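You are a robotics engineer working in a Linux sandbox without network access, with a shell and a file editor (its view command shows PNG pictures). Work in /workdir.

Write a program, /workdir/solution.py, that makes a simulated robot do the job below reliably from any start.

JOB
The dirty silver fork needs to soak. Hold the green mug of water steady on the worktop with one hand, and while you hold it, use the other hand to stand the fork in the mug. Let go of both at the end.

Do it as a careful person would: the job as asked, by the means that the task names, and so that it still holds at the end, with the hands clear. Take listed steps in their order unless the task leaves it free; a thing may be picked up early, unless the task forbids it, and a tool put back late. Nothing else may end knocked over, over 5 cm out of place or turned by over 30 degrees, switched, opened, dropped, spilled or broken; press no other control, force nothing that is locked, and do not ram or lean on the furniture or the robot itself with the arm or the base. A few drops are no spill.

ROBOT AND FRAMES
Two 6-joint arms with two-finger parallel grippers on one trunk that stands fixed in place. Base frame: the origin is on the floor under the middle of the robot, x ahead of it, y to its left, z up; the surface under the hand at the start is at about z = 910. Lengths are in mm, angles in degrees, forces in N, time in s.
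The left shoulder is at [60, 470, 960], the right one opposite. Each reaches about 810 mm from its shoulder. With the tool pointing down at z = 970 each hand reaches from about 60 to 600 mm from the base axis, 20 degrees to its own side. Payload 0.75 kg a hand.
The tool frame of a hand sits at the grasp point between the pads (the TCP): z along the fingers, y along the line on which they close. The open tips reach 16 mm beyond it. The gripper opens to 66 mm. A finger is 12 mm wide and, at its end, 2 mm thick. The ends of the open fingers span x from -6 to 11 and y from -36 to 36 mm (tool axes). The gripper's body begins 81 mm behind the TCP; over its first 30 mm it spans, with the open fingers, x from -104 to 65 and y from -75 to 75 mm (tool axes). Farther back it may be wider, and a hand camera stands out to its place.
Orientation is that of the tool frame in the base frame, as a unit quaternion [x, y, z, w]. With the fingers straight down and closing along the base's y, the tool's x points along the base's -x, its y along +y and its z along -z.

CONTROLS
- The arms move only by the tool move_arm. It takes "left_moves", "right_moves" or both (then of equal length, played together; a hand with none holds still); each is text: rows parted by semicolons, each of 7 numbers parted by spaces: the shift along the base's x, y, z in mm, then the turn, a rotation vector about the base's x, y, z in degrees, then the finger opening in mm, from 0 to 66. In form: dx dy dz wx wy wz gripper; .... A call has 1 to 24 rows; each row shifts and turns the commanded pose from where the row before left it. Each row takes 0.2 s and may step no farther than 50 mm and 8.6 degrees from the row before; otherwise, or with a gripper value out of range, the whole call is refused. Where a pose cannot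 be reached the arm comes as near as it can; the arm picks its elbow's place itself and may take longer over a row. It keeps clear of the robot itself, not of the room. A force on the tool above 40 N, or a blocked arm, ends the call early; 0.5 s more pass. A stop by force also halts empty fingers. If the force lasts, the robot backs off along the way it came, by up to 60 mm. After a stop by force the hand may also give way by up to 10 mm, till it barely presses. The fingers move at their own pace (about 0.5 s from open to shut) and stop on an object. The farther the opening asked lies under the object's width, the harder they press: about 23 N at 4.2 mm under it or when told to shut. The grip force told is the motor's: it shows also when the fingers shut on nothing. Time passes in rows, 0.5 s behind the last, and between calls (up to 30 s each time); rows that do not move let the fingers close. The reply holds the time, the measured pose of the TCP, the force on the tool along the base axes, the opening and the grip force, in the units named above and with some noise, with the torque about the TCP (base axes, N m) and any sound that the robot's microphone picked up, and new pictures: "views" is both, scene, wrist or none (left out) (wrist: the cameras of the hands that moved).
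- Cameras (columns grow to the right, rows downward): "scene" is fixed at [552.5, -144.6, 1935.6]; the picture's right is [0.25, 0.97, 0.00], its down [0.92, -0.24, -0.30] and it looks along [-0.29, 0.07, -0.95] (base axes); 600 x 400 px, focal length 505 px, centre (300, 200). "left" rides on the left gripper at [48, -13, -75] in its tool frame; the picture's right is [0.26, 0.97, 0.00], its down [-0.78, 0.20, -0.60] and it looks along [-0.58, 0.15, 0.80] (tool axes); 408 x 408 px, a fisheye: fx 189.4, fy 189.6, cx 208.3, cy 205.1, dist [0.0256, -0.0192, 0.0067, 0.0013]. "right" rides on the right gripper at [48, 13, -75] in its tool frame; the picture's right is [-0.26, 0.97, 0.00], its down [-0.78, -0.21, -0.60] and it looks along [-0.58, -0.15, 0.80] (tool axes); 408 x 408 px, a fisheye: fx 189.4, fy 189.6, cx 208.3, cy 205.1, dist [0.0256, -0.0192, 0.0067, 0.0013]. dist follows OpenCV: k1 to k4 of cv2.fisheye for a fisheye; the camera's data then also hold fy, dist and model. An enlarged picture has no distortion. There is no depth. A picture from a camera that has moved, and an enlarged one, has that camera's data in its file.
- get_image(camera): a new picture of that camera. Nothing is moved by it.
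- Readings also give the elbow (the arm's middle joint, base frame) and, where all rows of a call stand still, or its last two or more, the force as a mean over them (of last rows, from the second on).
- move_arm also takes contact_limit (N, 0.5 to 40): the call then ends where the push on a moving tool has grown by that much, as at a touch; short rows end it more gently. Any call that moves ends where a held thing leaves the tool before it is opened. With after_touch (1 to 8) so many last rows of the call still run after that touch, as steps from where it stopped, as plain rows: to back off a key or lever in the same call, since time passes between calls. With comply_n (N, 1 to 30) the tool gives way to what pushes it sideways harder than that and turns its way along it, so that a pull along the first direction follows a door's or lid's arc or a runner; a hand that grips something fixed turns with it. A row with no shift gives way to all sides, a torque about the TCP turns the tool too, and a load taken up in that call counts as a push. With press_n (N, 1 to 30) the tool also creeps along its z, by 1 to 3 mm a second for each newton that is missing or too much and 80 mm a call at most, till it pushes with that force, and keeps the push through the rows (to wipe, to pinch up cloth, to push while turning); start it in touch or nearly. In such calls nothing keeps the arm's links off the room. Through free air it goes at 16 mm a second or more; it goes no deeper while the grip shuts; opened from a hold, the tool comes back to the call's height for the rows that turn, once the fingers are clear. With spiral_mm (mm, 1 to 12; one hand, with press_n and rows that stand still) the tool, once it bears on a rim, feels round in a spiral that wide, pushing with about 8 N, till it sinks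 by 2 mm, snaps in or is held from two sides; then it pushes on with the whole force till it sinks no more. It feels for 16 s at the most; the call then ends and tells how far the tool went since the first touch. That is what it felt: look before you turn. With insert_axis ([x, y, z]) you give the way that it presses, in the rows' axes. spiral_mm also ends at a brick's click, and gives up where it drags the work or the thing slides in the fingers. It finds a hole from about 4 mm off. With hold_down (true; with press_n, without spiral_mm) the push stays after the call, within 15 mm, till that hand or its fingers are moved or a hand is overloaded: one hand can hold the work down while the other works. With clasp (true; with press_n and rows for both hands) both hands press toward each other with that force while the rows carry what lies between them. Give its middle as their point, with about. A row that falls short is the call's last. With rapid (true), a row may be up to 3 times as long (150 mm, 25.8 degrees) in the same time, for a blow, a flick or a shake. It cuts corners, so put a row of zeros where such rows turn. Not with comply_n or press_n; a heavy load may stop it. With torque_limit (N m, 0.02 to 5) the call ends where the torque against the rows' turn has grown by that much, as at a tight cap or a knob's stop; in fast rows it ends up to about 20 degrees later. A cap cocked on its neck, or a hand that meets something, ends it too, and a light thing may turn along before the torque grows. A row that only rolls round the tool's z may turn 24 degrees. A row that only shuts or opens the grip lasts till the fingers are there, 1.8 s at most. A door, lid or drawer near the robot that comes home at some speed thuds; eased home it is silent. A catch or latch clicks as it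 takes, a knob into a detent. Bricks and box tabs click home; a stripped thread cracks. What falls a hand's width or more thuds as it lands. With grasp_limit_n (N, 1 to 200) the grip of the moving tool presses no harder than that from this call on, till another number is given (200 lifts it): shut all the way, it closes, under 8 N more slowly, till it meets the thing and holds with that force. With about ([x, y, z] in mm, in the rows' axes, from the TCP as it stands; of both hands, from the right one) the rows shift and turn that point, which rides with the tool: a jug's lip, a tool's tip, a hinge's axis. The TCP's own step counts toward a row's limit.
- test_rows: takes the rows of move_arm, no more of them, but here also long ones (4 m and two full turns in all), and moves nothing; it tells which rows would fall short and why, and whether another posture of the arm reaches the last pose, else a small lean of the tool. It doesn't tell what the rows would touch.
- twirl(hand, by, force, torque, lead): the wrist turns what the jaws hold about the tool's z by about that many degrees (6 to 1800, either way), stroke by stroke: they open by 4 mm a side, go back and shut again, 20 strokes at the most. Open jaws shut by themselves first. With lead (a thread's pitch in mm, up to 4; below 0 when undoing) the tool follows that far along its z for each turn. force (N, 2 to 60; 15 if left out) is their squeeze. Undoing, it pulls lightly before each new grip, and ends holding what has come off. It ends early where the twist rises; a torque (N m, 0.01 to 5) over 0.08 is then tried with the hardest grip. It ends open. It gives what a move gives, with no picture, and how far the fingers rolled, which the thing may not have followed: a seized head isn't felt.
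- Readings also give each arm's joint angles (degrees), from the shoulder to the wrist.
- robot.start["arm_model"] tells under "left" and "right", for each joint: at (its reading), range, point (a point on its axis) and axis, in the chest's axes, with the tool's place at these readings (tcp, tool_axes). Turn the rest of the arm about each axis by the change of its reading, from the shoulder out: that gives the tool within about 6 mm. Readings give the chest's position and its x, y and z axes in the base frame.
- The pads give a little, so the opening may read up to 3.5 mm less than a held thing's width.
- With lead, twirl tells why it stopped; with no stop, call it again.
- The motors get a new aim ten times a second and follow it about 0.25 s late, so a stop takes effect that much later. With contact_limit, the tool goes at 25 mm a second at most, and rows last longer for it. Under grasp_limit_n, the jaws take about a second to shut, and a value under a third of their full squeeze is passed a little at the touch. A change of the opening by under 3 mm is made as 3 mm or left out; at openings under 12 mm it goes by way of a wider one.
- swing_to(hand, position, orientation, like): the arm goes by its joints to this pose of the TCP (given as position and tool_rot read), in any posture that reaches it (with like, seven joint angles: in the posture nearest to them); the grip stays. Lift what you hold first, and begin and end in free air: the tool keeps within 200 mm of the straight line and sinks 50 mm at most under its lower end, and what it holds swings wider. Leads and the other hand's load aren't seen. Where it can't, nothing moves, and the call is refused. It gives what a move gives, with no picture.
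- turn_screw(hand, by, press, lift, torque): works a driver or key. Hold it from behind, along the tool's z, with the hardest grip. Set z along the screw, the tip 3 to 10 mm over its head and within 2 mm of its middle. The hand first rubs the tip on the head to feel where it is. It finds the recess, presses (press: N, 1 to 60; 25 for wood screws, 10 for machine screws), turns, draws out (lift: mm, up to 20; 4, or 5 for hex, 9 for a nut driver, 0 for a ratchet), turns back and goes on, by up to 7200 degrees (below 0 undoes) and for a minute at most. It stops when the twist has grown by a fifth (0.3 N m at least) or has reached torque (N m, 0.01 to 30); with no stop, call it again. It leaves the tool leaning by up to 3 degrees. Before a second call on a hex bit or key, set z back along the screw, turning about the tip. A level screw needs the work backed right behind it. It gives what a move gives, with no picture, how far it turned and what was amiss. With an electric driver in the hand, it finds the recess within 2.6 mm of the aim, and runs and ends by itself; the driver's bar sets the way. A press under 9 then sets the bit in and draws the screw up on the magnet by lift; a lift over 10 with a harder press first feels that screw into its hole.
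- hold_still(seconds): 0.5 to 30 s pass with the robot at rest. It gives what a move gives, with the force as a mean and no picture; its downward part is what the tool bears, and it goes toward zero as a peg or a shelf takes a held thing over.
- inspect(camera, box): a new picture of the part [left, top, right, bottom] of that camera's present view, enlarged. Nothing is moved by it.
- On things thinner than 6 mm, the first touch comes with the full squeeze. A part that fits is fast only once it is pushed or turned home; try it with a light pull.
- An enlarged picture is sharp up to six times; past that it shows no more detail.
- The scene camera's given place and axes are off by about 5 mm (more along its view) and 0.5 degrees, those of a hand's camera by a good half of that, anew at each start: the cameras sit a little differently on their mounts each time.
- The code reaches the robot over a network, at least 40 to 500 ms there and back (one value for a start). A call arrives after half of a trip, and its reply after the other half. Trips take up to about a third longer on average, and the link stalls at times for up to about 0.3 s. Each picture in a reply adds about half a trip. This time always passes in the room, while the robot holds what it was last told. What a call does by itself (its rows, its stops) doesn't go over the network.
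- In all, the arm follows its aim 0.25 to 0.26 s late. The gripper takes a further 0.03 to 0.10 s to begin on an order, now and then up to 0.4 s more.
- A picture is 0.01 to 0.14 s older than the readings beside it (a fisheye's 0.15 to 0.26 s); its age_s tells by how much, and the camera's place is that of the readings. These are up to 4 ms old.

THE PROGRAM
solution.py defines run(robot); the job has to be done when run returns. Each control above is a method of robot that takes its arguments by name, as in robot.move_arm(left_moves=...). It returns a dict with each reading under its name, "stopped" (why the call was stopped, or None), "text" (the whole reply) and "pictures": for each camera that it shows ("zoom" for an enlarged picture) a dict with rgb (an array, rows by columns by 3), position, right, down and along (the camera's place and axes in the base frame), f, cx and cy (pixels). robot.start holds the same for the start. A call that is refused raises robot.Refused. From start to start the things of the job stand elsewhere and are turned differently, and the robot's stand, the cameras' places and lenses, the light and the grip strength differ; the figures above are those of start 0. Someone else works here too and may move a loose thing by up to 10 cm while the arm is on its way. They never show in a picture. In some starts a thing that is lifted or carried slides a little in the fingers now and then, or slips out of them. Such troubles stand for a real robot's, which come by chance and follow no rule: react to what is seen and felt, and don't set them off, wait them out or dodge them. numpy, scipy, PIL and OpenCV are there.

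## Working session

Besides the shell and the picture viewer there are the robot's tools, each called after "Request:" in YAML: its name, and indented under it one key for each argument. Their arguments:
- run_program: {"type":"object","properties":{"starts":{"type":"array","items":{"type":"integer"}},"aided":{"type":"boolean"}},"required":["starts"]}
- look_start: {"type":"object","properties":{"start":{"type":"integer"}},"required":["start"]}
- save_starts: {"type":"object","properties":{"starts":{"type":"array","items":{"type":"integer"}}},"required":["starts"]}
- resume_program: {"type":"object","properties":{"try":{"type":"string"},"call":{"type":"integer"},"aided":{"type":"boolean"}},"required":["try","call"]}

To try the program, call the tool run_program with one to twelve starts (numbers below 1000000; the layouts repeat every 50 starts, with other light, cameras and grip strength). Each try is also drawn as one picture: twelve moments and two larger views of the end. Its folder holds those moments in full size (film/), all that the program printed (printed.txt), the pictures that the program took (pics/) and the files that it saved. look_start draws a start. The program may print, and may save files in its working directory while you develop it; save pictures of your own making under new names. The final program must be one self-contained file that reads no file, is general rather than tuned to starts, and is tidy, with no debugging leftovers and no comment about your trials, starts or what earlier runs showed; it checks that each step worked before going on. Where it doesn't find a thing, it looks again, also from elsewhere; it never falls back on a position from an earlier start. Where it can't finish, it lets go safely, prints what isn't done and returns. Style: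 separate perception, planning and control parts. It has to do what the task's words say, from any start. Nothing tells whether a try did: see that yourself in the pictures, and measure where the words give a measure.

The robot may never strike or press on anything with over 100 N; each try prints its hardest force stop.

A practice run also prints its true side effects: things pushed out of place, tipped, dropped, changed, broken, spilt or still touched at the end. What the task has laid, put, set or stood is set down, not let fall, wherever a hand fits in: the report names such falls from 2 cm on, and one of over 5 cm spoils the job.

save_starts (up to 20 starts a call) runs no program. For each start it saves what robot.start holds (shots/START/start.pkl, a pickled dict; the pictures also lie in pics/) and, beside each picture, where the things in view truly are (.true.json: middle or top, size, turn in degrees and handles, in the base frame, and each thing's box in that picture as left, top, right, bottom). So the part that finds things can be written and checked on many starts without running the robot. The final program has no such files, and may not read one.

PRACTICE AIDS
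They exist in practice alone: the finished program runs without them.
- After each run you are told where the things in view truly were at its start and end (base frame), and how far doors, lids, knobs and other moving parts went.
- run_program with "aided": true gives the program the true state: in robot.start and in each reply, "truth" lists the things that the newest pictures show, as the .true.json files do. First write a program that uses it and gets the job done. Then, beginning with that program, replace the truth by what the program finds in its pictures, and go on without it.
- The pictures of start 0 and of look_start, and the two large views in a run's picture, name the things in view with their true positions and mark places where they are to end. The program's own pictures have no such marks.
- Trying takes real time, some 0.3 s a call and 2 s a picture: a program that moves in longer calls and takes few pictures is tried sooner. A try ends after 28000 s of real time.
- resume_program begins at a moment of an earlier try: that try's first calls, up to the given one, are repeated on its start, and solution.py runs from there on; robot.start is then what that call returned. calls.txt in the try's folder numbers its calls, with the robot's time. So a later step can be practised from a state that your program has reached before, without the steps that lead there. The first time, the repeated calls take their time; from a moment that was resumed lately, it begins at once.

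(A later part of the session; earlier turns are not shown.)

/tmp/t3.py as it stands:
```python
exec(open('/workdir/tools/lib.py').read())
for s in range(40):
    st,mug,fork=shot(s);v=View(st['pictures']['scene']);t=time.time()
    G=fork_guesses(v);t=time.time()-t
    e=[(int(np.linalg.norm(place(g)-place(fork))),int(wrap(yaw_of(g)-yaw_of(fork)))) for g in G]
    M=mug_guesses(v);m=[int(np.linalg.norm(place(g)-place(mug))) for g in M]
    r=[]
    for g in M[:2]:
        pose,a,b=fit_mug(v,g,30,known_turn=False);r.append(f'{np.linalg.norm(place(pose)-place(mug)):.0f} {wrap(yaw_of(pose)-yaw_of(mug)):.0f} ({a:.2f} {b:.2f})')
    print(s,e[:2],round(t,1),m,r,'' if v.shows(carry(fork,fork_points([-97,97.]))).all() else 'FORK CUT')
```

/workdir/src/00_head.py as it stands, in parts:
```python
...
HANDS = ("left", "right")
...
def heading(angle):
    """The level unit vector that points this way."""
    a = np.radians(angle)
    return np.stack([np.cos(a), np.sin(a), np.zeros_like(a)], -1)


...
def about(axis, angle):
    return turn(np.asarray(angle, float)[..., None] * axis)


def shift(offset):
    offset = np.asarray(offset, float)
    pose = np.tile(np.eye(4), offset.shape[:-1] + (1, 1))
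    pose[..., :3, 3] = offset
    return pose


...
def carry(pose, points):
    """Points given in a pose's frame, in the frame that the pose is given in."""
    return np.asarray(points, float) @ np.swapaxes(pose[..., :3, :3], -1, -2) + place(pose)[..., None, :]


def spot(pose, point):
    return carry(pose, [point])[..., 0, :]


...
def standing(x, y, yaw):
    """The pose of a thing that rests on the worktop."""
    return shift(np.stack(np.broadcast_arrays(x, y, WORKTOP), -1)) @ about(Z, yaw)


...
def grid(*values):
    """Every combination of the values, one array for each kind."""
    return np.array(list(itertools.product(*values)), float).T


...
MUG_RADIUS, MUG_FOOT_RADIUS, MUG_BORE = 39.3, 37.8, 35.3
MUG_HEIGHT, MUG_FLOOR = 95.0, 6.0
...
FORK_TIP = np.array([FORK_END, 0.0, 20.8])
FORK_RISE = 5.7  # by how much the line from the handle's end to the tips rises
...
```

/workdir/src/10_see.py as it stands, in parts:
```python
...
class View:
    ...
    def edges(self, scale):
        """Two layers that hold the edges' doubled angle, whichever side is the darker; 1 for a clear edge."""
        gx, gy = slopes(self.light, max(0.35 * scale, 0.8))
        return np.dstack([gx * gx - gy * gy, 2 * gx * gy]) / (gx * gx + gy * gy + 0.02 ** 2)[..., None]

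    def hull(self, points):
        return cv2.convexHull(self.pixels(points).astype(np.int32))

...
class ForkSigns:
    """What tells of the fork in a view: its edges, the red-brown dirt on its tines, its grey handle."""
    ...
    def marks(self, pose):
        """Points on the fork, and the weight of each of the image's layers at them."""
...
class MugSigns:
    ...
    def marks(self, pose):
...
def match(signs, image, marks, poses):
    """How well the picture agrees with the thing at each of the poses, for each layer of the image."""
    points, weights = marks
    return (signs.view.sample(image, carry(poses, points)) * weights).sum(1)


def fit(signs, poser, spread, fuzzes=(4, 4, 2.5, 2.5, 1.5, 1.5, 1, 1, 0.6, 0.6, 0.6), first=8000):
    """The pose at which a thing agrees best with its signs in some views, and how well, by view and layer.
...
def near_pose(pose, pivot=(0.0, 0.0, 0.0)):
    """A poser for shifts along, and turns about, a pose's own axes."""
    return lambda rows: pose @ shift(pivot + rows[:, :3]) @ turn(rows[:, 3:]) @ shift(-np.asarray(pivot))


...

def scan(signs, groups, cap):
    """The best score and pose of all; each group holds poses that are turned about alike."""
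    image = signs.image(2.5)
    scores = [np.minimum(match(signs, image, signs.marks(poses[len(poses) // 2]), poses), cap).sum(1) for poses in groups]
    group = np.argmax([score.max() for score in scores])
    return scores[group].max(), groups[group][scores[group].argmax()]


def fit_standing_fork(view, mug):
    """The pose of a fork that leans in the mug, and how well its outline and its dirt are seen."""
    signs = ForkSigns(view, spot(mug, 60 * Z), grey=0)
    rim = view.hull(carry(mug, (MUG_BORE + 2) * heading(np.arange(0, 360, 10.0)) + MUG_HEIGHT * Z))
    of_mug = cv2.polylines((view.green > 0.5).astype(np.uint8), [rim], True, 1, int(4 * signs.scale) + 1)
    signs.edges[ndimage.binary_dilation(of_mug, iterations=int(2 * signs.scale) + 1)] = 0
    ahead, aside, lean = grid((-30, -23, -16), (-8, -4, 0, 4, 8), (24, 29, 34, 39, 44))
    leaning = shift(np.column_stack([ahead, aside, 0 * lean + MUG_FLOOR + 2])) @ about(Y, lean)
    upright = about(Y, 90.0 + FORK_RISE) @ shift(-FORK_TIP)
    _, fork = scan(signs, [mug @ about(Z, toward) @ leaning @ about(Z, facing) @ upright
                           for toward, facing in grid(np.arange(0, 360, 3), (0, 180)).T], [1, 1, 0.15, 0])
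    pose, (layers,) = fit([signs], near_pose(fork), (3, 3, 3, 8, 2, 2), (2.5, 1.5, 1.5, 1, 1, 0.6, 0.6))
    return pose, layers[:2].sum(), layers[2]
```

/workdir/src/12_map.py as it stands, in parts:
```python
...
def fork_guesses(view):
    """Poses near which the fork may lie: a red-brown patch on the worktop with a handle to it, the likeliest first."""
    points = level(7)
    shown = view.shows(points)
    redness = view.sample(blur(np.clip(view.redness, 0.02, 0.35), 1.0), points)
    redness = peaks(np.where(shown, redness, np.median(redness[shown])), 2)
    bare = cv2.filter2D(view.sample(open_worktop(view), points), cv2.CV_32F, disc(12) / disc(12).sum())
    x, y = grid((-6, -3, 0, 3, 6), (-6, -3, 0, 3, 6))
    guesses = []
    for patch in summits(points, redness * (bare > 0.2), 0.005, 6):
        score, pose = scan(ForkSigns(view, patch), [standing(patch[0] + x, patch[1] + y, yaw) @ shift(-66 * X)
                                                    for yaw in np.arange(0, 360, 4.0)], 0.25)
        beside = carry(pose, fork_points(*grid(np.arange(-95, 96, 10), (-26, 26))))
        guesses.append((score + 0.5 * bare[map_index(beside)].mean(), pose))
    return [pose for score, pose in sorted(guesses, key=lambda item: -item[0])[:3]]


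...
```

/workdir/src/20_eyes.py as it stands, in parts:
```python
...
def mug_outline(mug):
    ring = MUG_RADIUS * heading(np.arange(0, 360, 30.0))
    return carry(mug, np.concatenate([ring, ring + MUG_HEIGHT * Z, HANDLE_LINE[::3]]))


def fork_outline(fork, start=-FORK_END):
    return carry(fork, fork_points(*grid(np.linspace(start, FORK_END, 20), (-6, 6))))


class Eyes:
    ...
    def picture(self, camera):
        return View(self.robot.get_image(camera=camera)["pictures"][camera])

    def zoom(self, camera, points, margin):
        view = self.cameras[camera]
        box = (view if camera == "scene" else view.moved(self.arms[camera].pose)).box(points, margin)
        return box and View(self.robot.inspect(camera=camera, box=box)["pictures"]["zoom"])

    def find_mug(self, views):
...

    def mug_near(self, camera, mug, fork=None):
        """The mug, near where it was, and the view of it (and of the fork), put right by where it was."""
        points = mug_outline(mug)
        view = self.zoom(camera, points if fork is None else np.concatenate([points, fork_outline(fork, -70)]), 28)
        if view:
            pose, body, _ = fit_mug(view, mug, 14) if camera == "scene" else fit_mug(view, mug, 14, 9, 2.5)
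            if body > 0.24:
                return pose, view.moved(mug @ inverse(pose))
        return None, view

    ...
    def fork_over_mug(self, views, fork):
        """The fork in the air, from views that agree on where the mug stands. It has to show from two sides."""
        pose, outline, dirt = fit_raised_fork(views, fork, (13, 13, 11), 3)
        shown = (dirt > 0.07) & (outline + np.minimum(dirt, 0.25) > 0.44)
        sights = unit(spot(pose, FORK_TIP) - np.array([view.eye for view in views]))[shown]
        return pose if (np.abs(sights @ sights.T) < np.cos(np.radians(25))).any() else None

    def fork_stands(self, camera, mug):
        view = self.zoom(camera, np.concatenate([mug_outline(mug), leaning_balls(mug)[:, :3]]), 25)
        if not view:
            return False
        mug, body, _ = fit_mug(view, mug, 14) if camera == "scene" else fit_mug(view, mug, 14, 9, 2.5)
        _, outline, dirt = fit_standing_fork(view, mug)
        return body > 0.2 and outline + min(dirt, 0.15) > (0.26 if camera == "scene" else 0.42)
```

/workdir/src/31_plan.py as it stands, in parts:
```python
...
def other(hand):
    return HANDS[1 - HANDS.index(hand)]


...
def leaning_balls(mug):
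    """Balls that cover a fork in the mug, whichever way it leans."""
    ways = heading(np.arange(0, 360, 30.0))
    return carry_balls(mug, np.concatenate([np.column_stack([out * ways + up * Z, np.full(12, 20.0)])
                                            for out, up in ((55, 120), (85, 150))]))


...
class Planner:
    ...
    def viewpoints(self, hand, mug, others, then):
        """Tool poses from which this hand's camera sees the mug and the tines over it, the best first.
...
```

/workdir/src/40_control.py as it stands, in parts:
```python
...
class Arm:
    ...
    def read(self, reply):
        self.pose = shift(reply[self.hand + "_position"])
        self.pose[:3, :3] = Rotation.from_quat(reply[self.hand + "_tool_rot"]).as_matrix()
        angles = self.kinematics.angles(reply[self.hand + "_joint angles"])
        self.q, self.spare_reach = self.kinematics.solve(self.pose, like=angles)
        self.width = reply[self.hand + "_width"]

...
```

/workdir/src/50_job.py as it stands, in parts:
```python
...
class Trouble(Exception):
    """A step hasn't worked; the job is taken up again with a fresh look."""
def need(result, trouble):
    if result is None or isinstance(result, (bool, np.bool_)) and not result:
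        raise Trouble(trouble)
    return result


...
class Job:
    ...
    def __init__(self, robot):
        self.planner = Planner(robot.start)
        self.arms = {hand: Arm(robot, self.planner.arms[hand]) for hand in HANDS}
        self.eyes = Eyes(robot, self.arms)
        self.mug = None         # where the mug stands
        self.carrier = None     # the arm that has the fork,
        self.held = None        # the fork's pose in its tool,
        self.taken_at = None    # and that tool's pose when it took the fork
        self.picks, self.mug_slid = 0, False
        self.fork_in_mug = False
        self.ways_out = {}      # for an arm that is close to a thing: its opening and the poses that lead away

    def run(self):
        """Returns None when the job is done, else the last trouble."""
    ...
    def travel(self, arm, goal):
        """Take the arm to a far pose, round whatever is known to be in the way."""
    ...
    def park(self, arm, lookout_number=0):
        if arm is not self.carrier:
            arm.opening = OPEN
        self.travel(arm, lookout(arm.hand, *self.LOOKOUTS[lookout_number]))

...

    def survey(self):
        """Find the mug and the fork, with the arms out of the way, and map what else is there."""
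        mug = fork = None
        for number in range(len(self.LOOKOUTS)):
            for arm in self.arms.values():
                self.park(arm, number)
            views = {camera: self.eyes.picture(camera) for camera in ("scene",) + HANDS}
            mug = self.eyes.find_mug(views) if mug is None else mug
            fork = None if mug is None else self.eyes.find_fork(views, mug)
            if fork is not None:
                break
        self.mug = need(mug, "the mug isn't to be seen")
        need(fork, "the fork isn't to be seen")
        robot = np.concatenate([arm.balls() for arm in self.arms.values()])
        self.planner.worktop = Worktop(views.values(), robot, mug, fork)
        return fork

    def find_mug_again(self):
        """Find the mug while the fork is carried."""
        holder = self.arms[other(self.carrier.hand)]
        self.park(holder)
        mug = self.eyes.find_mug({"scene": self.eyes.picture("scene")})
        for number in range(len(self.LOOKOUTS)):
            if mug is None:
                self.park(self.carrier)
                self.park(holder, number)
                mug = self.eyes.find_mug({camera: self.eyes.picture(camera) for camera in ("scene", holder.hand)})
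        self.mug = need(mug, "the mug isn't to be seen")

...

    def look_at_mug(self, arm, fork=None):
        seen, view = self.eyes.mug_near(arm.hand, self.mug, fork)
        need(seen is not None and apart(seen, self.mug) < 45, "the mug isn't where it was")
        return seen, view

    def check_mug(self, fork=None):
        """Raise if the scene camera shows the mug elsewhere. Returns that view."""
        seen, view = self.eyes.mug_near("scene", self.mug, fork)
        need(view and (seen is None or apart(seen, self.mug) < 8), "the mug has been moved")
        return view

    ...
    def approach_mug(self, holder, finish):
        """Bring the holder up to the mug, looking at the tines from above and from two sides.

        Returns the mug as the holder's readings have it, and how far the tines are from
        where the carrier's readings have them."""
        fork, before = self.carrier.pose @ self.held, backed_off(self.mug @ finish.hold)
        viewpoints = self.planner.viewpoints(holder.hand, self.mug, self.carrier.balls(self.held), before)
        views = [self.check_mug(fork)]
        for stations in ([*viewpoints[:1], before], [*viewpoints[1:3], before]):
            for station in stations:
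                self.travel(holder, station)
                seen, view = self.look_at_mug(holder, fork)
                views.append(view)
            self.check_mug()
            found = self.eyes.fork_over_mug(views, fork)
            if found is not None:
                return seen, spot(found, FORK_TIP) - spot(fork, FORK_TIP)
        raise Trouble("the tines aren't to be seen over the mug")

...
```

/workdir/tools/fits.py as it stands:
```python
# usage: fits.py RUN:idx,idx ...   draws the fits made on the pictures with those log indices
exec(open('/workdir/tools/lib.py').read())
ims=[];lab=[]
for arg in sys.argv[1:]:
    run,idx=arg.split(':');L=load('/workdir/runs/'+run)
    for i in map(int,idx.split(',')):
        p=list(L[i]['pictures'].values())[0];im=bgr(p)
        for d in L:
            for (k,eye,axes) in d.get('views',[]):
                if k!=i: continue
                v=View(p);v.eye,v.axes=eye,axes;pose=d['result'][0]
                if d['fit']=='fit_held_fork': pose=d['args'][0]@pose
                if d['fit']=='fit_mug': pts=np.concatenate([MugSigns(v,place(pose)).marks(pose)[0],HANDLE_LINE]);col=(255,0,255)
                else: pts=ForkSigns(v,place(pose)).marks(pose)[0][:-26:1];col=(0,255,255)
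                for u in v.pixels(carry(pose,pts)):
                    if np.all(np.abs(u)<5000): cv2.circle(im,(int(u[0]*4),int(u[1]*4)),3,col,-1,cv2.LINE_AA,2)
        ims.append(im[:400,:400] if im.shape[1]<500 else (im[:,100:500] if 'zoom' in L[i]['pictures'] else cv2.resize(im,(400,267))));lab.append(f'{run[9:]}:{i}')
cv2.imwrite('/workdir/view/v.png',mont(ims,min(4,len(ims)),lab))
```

Request:
run_program:
  starts: [2,17,4,6,8,9]
  aided: true

```text
start 2: the program ran to its end; ended at 209 s after 108 calls; force stops 0; side effects: none; picture: runs/018_start2/film.png
truly, at the start (base frame, mm): dirty mug middle [582.0, 194.0, 957.0], turned -90.0 degrees; dirty fork middle [455.0, 37.0, 921.0], turned 173.0 degrees; mug coffee top [582.0, 212.0, 917.0], turned -90.0 degrees; dirty spoon middle [400.0, -243.0, 919.0], turned -90.0 degrees; dirty mug middle [590.0, 362.0, 963.0], turned -90.0 degrees; round trivet middle [588.0, 376.0, 913.0], turned -90.0 degrees; dishwasher program dial middle [290.0, 179.0, 777.0], turned to 0.0 degrees (shut 0.0, open 240.0); carrot end middle [623.0, -559.0, 924.0], turned -90.0 degrees; sink stopper middle [335.0, 621.0, 918.0], turned -105.0 degrees; cereal bowl middle [635.0, -575.0, 944.0], turned -90.0 degrees; carrot end middle [621.0, -590.0, 924.0], turned -90.0 degrees; top drawer middle [512.0, -462.0, 779.0], slid to 0.0 (shut 0.0, open 475.0); cucumber end middle [651.0, -575.0, 924.0], turned -90.0 degrees; dirty tumbler middle [590.0, -715.0, 956.0], turned -90.0 degrees
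truly, at the end (base frame, mm): dirty mug middle [563.0, 164.0, 957.0], turned -89.0 degrees; dirty fork middle [544.0, 160.0, 997.0], turned 57.0 degrees; mug coffee top [563.0, 182.0, 917.0], turned -89.0 degrees; sink stopper middle [335.0, 621.0, 918.0], turned -105.0 degrees; dirty spoon middle [400.0, -243.0, 919.0], turned -90.0 degrees; dirty mug middle [590.0, 362.0, 963.0], turned -90.0 degrees; round trivet middle [588.0, 376.0, 913.0], turned -90.0 degrees; carrot end middle [623.0, -559.0, 924.0], turned -90.0 degrees; cereal bowl middle [635.0, -575.0, 944.0], turned -90.0 degrees; carrot end middle [621.0, -590.0, 924.0], turned -90.0 degrees; cucumber end middle [651.0, -575.0, 924.0], turned -90.0 degrees; dirty tumbler middle [590.0, -715.0, 956.0], turned -90.0 degrees; top drawer middle [512.0, -462.0, 779.0], slid to 0.0 (shut 0.0, open 475.0)
truly, parts that move: dishwasher program dial turns from 0 (shut) to 240 (open) degrees: 0 at the start, 0 to 0 on the way, 0 at the end; top drawer slides from 0 (shut) to 475 (open) mm: 0 at the start, 0 to 0 on the way, 0 at the end; wall cupboard light button slides from 0 (shut) to 2 (open) mm: -0 at the start, -0 to -0 on the way, -0 at the end; disposer button slides from 0 (shut) to 6 (open) mm: -0 at the start, -0 to -0 on the way, -0 at the end
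Done: the fork stands in the mug, and both hands are clear.

start 17: the program ran to its end; ended at 164 s after 84 calls; force stops 0; side effects: none; picture: runs/018_start17/film.png
truly, at the start (base frame, mm): dirty mug middle [605.0, 109.0, 957.0], turned -110.0 degrees; dirty fork middle [481.0, -14.0, 921.0], turned 68.0 degrees; mug coffee top [611.0, 126.0, 917.0], turned -110.0 degrees; dishwasher program dial middle [340.0, 179.0, 777.0], turned to 0.0 degrees (shut 0.0, open 240.0); dirty mug middle [640.0, 362.0, 963.0], turned -90.0 degrees; dirty spoon middle [510.0, -350.0, 919.0], turned -90.0 degrees
truly, at the end (base frame, mm): dirty mug middle [605.0, 110.0, 957.0], turned -110.0 degrees; dirty fork middle [583.0, 133.0, 996.0], turned -15.0 degrees; mug coffee top [611.0, 126.0, 917.0], turned -110.0 degrees; sink stopper middle [385.0, 621.0, 918.0], turned -105.0 degrees; dirty spoon middle [510.0, -350.0, 919.0], turned -90.0 degrees; dirty mug middle [640.0, 362.0, 963.0], turned -90.0 degrees; round trivet middle [638.0, 376.0, 913.0], turned -90.0 degrees; carrot end middle [673.0, -559.0, 924.0], turned -90.0 degrees; cereal bowl middle [685.0, -575.0, 944.0], turned -90.0 degrees; carrot end middle [671.0, -590.0, 924.0], turned -90.0 degrees
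truly, parts that move: dishwasher program dial turns from 0 (shut) to 240 (open) degrees: 0 at the start, 0 to 0 on the way, 0 at the end; dishwasher start button slides from 0 (shut) to 2 (open) mm: -0 at the start, -0 to -0 on the way, -0 at the end; dishwasher power button slides from 0 (shut) to 2 (open) mm: -0 at the start, -0 to -0 on the way, -0 at the end; top drawer slides from 0 (shut) to 475 (open) mm: 0 at the start, 0 to 0 on the way, 0 at the end; disposer button slides from 0 (shut) to 6 (open) mm: -0 at the start, -0 to -0 on the way, -0 at the end; wall cupboard light button slides from 0 (shut) to 2 (open) mm: -0 at the start, -0 to -0 on the way, -0 at the end
Done: the fork stands in the mug, and both hands are clear.

start 4: the program ran to its end; ended at 125 s after 65 calls; force stops 0; side effects: none; picture: runs/018_start4/film.png
truly, at the start (base frame, mm): dirty mug middle [403.0, 53.0, 957.0], turned 48.0 degrees; dirty fork middle [511.0, -142.0, 921.0], turned 1.0 degrees; mug coffee top [391.0, 40.0, 917.0], turned 48.0 degrees; dirty spoon middle [400.0, -309.0, 919.0], turned -90.0 degrees; dishwasher program dial middle [290.0, 179.0, 777.0], turned to 0.0 degrees (shut 0.0, open 240.0)
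truly, at the end (base frame, mm): dirty mug middle [404.0, 53.0, 957.0], turned 47.0 degrees; dirty fork middle [372.0, 19.0, 996.0], turned 46.0 degrees; mug coffee top [391.0, 40.0, 917.0], turned 47.0 degrees; sink stopper middle [335.0, 621.0, 918.0], turned -105.0 degrees; dirty spoon middle [400.0, -309.0, 919.0], turned -90.0 degrees; dirty mug middle [590.0, 362.0, 963.0], turned -90.0 degrees; round trivet middle [588.0, 376.0, 913.0], turned -90.0 degrees; cereal bowl middle [635.0, -575.0, 944.0], turned -90.0 degrees; cucumber end middle [651.0, -575.0, 924.0], turned -90.0 degrees; dirty tumbler middle [590.0, -715.0, 956.0], turned -90.0 degrees; top drawer middle [512.0, -462.0, 779.0], slid to 0.0 (shut 0.0, open 475.0); dirty dinner plate middle [675.0, -355.0, 922.0], turned -90.0 degrees
truly, parts that move: dishwasher program dial turns from 0 (shut) to 240 (open) degrees: 0 at the start, 0 to 0 on the way, 0 at the end; top drawer slides from 0 (shut) to 475 (open) mm: 0 at the start, 0 to 0 on the way, 0 at the end
Done: the fork stands in the mug, and both hands are clear.

start 6: the program ran to its end; ended at 182 s after 86 calls; force stops 0; side effects: none; picture: runs/018_start6/film.png
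truly, at the start (base frame, mm): dirty mug middle [392.0, 121.0, 957.0], turned 122.0 degrees; dirty fork middle [507.0, -161.0, 921.0], turned -3.0 degrees; mug coffee top [401.0, 106.0, 917.0], turned 122.0 degrees; dirty spoon middle [400.0, -296.0, 919.0], turned -90.0 degrees; dishwasher program dial middle [290.0, 129.0, 777.0], turned to 0.0 degrees (shut 0.0, open 240.0); dirty mug middle [590.0, 312.0, 963.0], turned -90.0 degrees
truly, at the end (base frame, mm): dirty mug middle [391.0, 120.0, 957.0], turned 123.0 degrees; dirty fork middle [393.0, 78.0, 996.0], turned 75.0 degrees; mug coffee top [401.0, 105.0, 917.0], turned 123.0 degrees; sink stopper middle [335.0, 571.0, 918.0], turned -105.0 degrees; dirty spoon middle [400.0, -296.0, 919.0], turned -90.0 degrees; dirty mug middle [590.0, 312.0, 963.0], turned -90.0 degrees; round trivet middle [588.0, 326.0, 913.0], turned -90.0 degrees; cereal bowl middle [635.0, -625.0, 944.0], turned -90.0 degrees; cucumber end middle [651.0, -625.0, 924.0], turned -90.0 degrees; dirty dinner plate middle [675.0, -405.0, 922.0], turned -90.0 degrees; top drawer middle [512.0, -512.0, 779.0], slid to 0.0 (shut 0.0, open 475.0)
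truly, parts that move: dishwasher program dial turns from 0 (shut) to 240 (open) degrees: 0 at the start, 0 to 0 on the way, 0 at the end; top drawer slides from 0 (shut) to 475 (open) mm: 0 at the start, 0 to 0 on the way, 0 at the end
Done: the fork stands in the mug, and both hands are clear.

start 8: the program ran to its end; ended at 360 s after 314 calls; force stops 0; side effects: none; picture: runs/018_start8/film.png
truly, at the start (base frame, mm): dirty mug middle [433.0, 102.0, 957.0], turned -171.0 degrees; dirty fork middle [384.0, -34.0, 921.0], turned 171.0 degrees; dirty spoon middle [400.0, -233.0, 919.0], turned -90.0 degrees; dishwasher program dial middle [290.0, 179.0, 777.0], turned to 0.0 degrees (shut 0.0, open 240.0); dirty mug middle [590.0, 362.0, 963.0], turned -90.0 degrees; round trivet middle [588.0, 376.0, 913.0], turned -90.0 degrees; cereal bowl middle [635.0, -575.0, 944.0], turned -90.0 degrees; top drawer middle [512.0, -462.0, 779.0], slid to 0.0 (shut 0.0, open 475.0); cucumber end middle [651.0, -575.0, 924.0], turned -90.0 degrees; dirty tumbler middle [590.0, -715.0, 956.0], turned -90.0 degrees
truly, at the end (base frame, mm): dirty mug middle [434.0, 102.0, 957.0], turned -170.0 degrees; dirty fork middle [433.0, 75.0, 1004.0], turned 47.0 degrees; mug coffee top [451.0, 105.0, 917.0], turned -170.0 degrees; sink stopper middle [335.0, 621.0, 918.0], turned -105.0 degrees; dirty spoon middle [400.0, -233.0, 919.0], turned -90.0 degrees; dirty mug middle [590.0, 362.0, 963.0], turned -90.0 degrees; round trivet middle [588.0, 376.0, 913.0], turned -90.0 degrees; cereal bowl middle [635.0, -575.0, 944.0], turned -90.0 degrees; cucumber end middle [651.0, -575.0, 924.0], turned -90.0 degrees; dirty tumbler middle [590.0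, -715.0, 956.0], turned -90.0 degrees; top drawer middle [512.0, -462.0, 779.0], slid to 0.0 (shut 0.0, open 475.0)
truly, parts that move: dishwasher program dial turns from 0 (shut) to 240 (open) degrees: 0 at the start, 0 to 0 on the way, 0 at the end; top drawer slides from 0 (shut) to 475 (open) mm: 0 at the start, 0 to 0 on the way, 0 at the end; dishwasher power button slides from 0 (shut) to 2 (open) mm: -0 at the start, -0 to -0 on the way, -0 at the end; disposer button slides from 0 (shut) to 6 (open) mm: -0 at the start, -0 to -0 on the way, -0 at the end; wall cupboard light button slides from 0 (shut) to 2 (open) mm: -0 at the start, -0 to -0 on the way, -0 at the end
Not done: the fork isn't known to stand in the mug, as the fork isn't to be seen.

start 9: the program ran to its end; ended at 94 s after 52 calls; force stops 0; side effects: none; picture: runs/018_start9/film.png
truly, at the start (base frame, mm): dirty mug middle [343.0, 74.0, 957.0], turned -143.0 degrees; dirty fork middle [387.0, -122.0, 921.0], turned 166.0 degrees; mug coffee top [357.0, 85.0, 917.0], turned -143.0 degrees; dirty spoon middle [296.0, -300.0, 919.0], turned -90.0 degrees; dishwasher program dial middle [240.0, 229.0, 777.0], turned to 0.0 degrees (shut 0.0, open 240.0)
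truly, at the end (base frame, mm): dirty mug middle [342.0, 74.0, 957.0], turned -144.0 degrees; dirty fork middle [356.0, 111.0, 998.0], turned -88.0 degrees; mug coffee top [357.0, 85.0, 917.0], turned -144.0 degrees; dirty spoon middle [296.0, -300.0, 919.0], turned -90.0 degrees; dirty mug middle [540.0, 412.0, 963.0], turned -90.0 degrees; sink stopper middle [285.0, 671.0, 918.0], turned -105.0 degrees; round trivet middle [538.0, 426.0, 913.0], turned -90.0 degrees; cereal bowl middle [585.0, -525.0, 944.0], turned -90.0 degrees; dirty tumbler middle [540.0, -665.0, 956.0], turned -90.0 degrees; cucumber end middle [601.0, -525.0, 924.0], turned -90.0 degrees; top drawer middle [462.0, -412.0, 779.0], slid to 0.0 (shut 0.0, open 475.0); dirty dinner plate middle [625.0, -305.0, 922.0], turned -90.0 degrees
truly, parts that move: dishwasher program dial turns from 0 (shut) to 240 (open) degrees: 0 at the start, 0 to 0 on the way, 0 at the end; top drawer slides from 0 (shut) to 475 (open) mm: 0 at the start, 0 to 0 on the way, 0 at the end; disposer button slides from 0 (shut) to 6 (open) mm: -0 at the start, -0 to -0 on the way, -0 at the end
Done: the fork stands in the mug, and both hands are clear.
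```

```bash
cd /workdir && cat > tools/brief.sh <<'E'
#!/bin/bash
# brief.sh RUNPREFIX : compact logs
cd /workdir; for d in runs/$1*; do echo "== $d"; grep -v "^    \(mug\|fork\) \[" $d/log.txt | grep -v "^find_mug_again\|^lower_fork\|^lay_fork" | sed 's/np.float64//; s/ front [0-9.]*//' | cut -c1-${2:-150}; done
E
chmod +x tools/brief.sh; tools/brief.sh 018_start8 | head -70; grep -c . runs/018_start8/log.txt; grep -h '!!' runs/018_start{2,17,4,6,9}/log.txt | cut -c1-170
```

```text
== runs/018_start8
survey fork(386 -42 910 y171) mug(452 98 910 y-170) | F 384 -34 921 y171 t0 z910 M 451 104 y-171
pick 1.5 right [-46.0, 90.0, 180.0, -10.0, 'H', 255.0, 90.0, 16.0, 31.0, 0.0, 0.4]
    touch True moved [ 2.  3. -4.  1. -1.  0.] above limit 28 w 33.6
    held_fork [22] [0, 2, -4, 1, 1, 2] 0.73 0.09  
take_fork w 8.6 | F 384 -31 963 y173 t1 z952 M 451 104 y-171
finish ((0.5), ('H', 270, -40, 16, 45, 0.0, 0.5))
    held_fork [29] [-1, 0, 1, 1, -1, 1] 0.62 0.13  
    raised_fork [34, 37, 40] [12, -12, 13, 1, -2, -4] [0.31, 0.28, 0.69] [0.38, 0.2, 0.24] tips [ 467.   82. 1053.] | F 443 67 1149 y52 t110 z1053 M 4
approach_mug err [ 12. -12.  13.]
hold_mug w 13.9 | F 442 66 1152 y52 t110 z1056 M 451 105 y-170
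    touch False moved [ -6.  -6. -40.   2.  -3.  -0.] above limit -4 w 8.6
    touch True moved [  0.  -0. -14.   1.  -1.  -0.] above limit 38 w 8.6
    standing_fork [69] [] 0.07 0.13  | F 433 75 1004 y47 t124 z917 M 452 105 y-170
    standing_fork [72] [] 0.32 0.0  | F 433 75 1004 y47 t124 z917 M 452 105 y-170
    standing_fork [75] [] 0.21 -0.0  | F 433 75 1004 y47 t124 z917 M 452 105 y-170
!! check_end the fork isn't seen to stand in the mug | F 433 75 1004 y47 t124 z917 M 452 105 y-170
!! survey the fork isn't to be seen | F 433 75 1004 y47 t124 z917 M 452 105 y-170
!! survey the fork isn't to be seen | F 433 75 1004 y47 t124 z917 M 452 105 y-170
!! survey the fork isn't to be seen | F 433 75 1004 y47 t124 z917 M 452 105 y-170
!! survey the fork isn't to be seen | F 433 75 1004 y47 t124 z917 M 452 105 y-170
!! survey the fork isn't to be seen | F 433 75 1004 y47 t124 z917 M 452 105 y-170
!! survey the fork isn't to be seen | F 433 75 1004 y47 t124 z917 M 452 105 y-170
calls 504 real 453 clock 360.2
207
!! take_fork the fork isn't where it was | F 514 -73 921 y5 t0 z910 M 390 39 y48
!! take_fork the fork isn't where it was | F 454 -112 921 y-3 t0 z910 M 401 105 y122
!! approach_mug the tines aren't to be seen over the mug | F 382 87 1138 y63 t107 z1041 M 401 105 y122
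```

```bash
cd /workdir && python3 tools/fits.py 018_start8:69,72,75; tools/brief.sh 018_start6 | tail -22
```

```text
pick 0.1 right [-46.0, 75.0, 180.0, 0.0, 'H', 240.0, 0.0, 16.0, 49.0, 0.0, 0.1]
!! take_fork the fork isn't where it was | F 454 -112 921 y-3 t0 z910 M 401 105 y122
survey fork(461 -108 910 y-2) mug(408 109 910 y122) | F 454 -112 921 y-3 t0 z910 M 401 105 y122
pick 0.1 right [-46.0, 75.0, 180.0, 0.0, 'H', 240.0, 0.0, 16.0, 49.0, 0.0, 0.1]
    touch True moved [ -0.  -0. -12.  -0.  -0.   0.] above limit 18 w 34.4
    held_fork [42] [0, 3, 2, 1, 1, 0] 0.49 0.38  
take_fork w 8.7 | F 453 -110 962 y-4 t1 z950 M 401 105 y122
finish ((0.1), ('H', 225, 0, 16, 51, 0.0, 0.1))
    held_fork [49] [4, 0, 0, -1, 2, 0] 0.64 0.44  
    raised_fork [52, 55, 58] [-4, -1, 4, 2, 7, -4] [0.3, 0.47, 0.33] [0.13, 0.05, 0.43] tips [ 398.  109. 1037.] | F 383 87 1134 y63 t107 z1036 M 401 
    raised_fork [52, 55, 58, 64, 67, 70] [-4, -1, 7, 2, 7, -6] [0.18, 0.43, 0.38, 0.36, -0.07, 0.37] [0.11, 0.06, 0.45, 0.05, 0.1, 0.36] tips [ 398.  
!! approach_mug the tines aren't to be seen over the mug | F 382 87 1138 y63 t107 z1041 M 401 105 y122
finish ((0.0), ('H', 255, 0, 16, 48, 0.0, 0.0))
    held_fork [81] [0, 1, -1, 0, 0, 0] 0.54 0.4  
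    raised_fork [84, 87, 90] [5, -10, 10, 0, 6, -4] [0.31, 0.65, 0.47] [0.36, 0.12, 0.2] tips [ 410.   95. 1046.] | F 405 69 1139 y86 t109 z1043 M 401
approach_mug err [  5. -10.  10.]
hold_mug w 14.1 | F 404 69 1140 y86 t109 z1043 M 401 105 y123
    touch False moved [ -0.   1. -40.  -0.   0.   0.] above limit -6 w 8.7
    touch True moved [ -0.  -0. -12.   1.  -0.  -0.] above limit 37 w 8.7
    standing_fork [118] [] 0.27 0.72  | F 393 78 996 y75 t133 z917 M 401 104 y123
check_end | F 393 78 996 y75 t133 z917 M 401 104 y123
calls 121 real 218 clock 181.9
```

View /workdir/view/v.png

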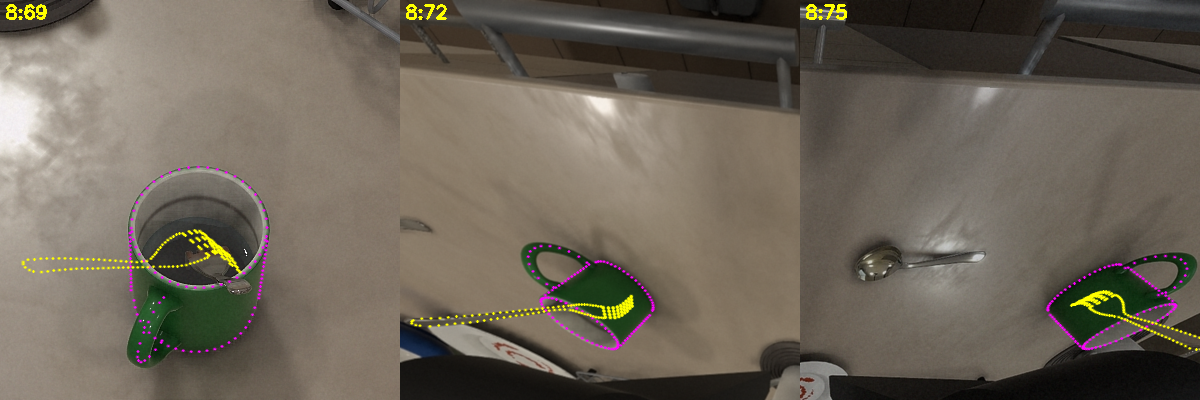

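```bash
cd /workdir && python3 - <<'E'
def sub(f,a,b):
    s=open(f).read();assert s.count(a)==1,(f,a,s.count(a));open(f,'w').write(s.replace(a,b))
f='src/10_see.py'
s=open(f).read();a=s.index('def scan(')
open(f,'w').write(s[:a]+'''def scan(signs, groups, cap):
    """The best score and pose of all, over some views; each group holds poses that are turned about alike."""
    images = [one.image(2.5) for one in signs]
    scores = [sum(np.minimum(match(one, image, one.marks(poses[len(poses) // 2]), poses), cap).sum(1)
                  for one, image in zip(signs, images)) for poses in groups]
    group = np.argmax([score.max() for score in scores])
    return scores[group].max(), groups[group][scores[group].argmax()]


def fit_standing_fork(views, mug):
    """The pose of a fork that leans in the mug, and how well each view shows its outline and its dirt."""
    signs = [ForkSigns(view, spot(mug, 60 * Z), grey=0) for view in views]
    for one, view in zip(signs, views):
        rim = view.hull(carry(mug, (MUG_BORE + 2) * heading(np.arange(0, 360, 10.0)) + MUG_HEIGHT * Z))
        of_mug = cv2.polylines((view.green > 0.5).astype(np.uint8), [rim], True, 1, int(4 * one.scale) + 1)
        one.edges[ndimage.binary_dilation(of_mug, iterations=int(2 * one.scale) + 1)] = 0
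    ahead, aside, lean = grid((-30, -23, -16), (-8, -4, 0, 4, 8), (24, 29, 34, 39, 44))
    leaning = shift(np.column_stack([ahead, aside, 0 * lean + MUG_FLOOR + 2])) @ about(Y, lean)
    upright = about(Y, 90.0 + FORK_RISE) @ shift(-FORK_TIP)
    _, fork = scan(signs, [mug @ about(Z, toward) @ leaning @ about(Z, facing) @ upright
                           for toward, facing in grid(np.arange(0, 360, 3), (0, 180)).T], [1, 1, 0.15, 0])
    pose, layers = fit(signs, near_pose(fork), (3, 3, 3, 8, 2, 2), (2.5, 1.5, 1.5, 1, 1, 0.6, 0.6))
    return pose, layers[:, :2].sum(1), layers[:, 2]

''')
sub('src/12_map.py',"""        score, pose = scan(ForkSigns(view, patch), [standing(patch[0] + x, patch[1] + y, yaw) @ shift(-66 * X)
                                                    for yaw in np.arange(0, 360, 4.0)], 0.25)""",
"""        score, pose = scan([ForkSigns(view, patch)], [standing(patch[0] + x, patch[1] + y, yaw) @ shift(-66 * X)
                                                      for yaw in np.arange(0, 360, 4.0)], 0.25)""")
f='src/20_eyes.py'
sub(f,"""    def mug_near(self, camera, mug, fork=None):
        \"\"\"The mug, near where it was, and the view of it (and of the fork), put right by where it was.\"\"\"
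        points = mug_outline(mug)
        view = self.zoom(camera, points if fork is None else np.concatenate([points, fork_outline(fork, -70)]), 28)
""","""    def mug_near(self, camera, mug, also=np.zeros((0, 3))):
        \"\"\"The mug, near where it was, and a view of it and of some more points, put right by where it was.\"\"\"
        view = self.zoom(camera, np.concatenate([mug_outline(mug), also]), 28)
""")
sub(f,"(dirt > 0.07) & (outline + np.minimum(dirt, 0.25) > 0.44)","(dirt > 0.04) & (outline + np.minimum(dirt, 0.25) > 0.4)")
sub(f,"""        return pose if (np.abs(sights @ sights.T) < np.cos(np.radians(25))).any() else None
""","""        crossed = (np.abs(sights @ sights.T) < np.cos(np.radians(25))).any()
        return pose if crossed and np.linalg.norm(spot(pose, FORK_TIP) - spot(fork, FORK_TIP)) < 50 else None
""")
s=open(f).read();a=s.index('    def fork_stands(')
open(f,'w').write(s[:a]+'''    def fork_stands(self, views, mug):
        """Whether the first view, from above, or two others show the fork leaning in the mug."""
        _, outline, dirt = fit_standing_fork(views, mug)
        shown = outline + np.minimum(dirt, 0.15) > 0.26
        return shown[0] or shown.sum() >= 2


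''')
f='src/50_job.py'
sub(f,"""    def look_at_mug(self, arm, fork=None):
        seen, view = self.eyes.mug_near(arm.hand, self.mug, fork)""","""    def look_at_mug(self, arm, *also):
        seen, view = self.eyes.mug_near(arm.hand, self.mug, *also)""")
sub(f,"""    def check_mug(self, fork=None):""","""    def check_mug(self, *also):""")
sub(f,"""self.eyes.mug_near("scene", self.mug, fork)""","""self.eyes.mug_near("scene", self.mug, *also)""")
sub(f,"[self.check_mug(fork)]","[self.check_mug(fork_outline(fork, -70))]")
sub(f,"self.look_at_mug(holder, fork)","self.look_at_mug(holder, fork_outline(fork, -70))")
sub(f,"""        for arm in self.arms.values():
            self.park(arm)
        if any(self.eyes.fork_stands(camera, self.mug) for camera in ("scene",) + HANDS):
            return None
        self.fork_in_mug = False
        raise Trouble("the fork isn't seen to stand in the mug")
""","""        \"\"\"Take the hands away and see that the fork stands in the mug: from above, else also from the sides.\"\"\"
        for arm in self.arms.values():
            self.park(arm)
        self.find_mug_again()
        leaning = leaning_balls(self.mug)
        views = [self.check_mug(leaning[:, :3])]
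        stands = self.eyes.fork_stands(views, self.mug)
        for arm in self.arms.values():
            if not stands:
                for station in self.planner.viewpoints(arm.hand, self.mug, leaning, arm.pose)[:2]:
                    self.travel(arm, station)
                    views.append(self.look_at_mug(arm, leaning[:, :3])[1])
                self.park(arm)
                stands = self.eyes.fork_stands(views, self.mug)
        self.fork_in_mug = stands
        need(stands, "the fork isn't seen to stand in the mug")
""")
sub(f,"""        \"\"\"Find the mug while the fork is carried.\"\"\"
        holder = self.arms[other(self.carrier.hand)]
        self.park(holder)
        mug = self.eyes.find_mug({"scene": self.eyes.picture("scene")})
        for number in range(len(self.LOOKOUTS)):
            if mug is None:
                self.park(self.carrier)
                self.park(holder, number)
                mug = self.eyes.find_mug({camera: self.eyes.picture(camera) for camera in ("scene", holder.hand)})
""","""        \"\"\"Find the mug, which may have been moved; from the lookouts if the scene camera doesn't show it.\"\"\"
        mug = self.eyes.find_mug({"scene": self.eyes.picture("scene")})
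        for number in range(len(self.LOOKOUTS)):
            if mug is None:
                mug = self.eyes.find_mug(self.look_round(number))
""")
sub(f,"""    def survey(self):""","""    def look_round(self, lookout_number):
        for arm in self.arms.values():
            self.park(arm, lookout_number)
        return {camera: self.eyes.picture(camera) for camera in ("scene",) + HANDS}

    def survey(self):""")
sub(f,"""            for arm in self.arms.values():
                self.park(arm, number)
            views = {camera: self.eyes.picture(camera) for camera in ("scene",) + HANDS}
""","""            views = self.look_round(number)
""")
sub(f,"""        self.fork_in_mug = False
        self.find_mug_again()
""","""        self.fork_in_mug = False
        self.park(holder)
        self.find_mug_again()
""")
E
grep -n "scan(" /tmp/t3.py tools/*.py; tools/build.sh tools/dev.py tools/devrun.py
```

```text
(no output)
```

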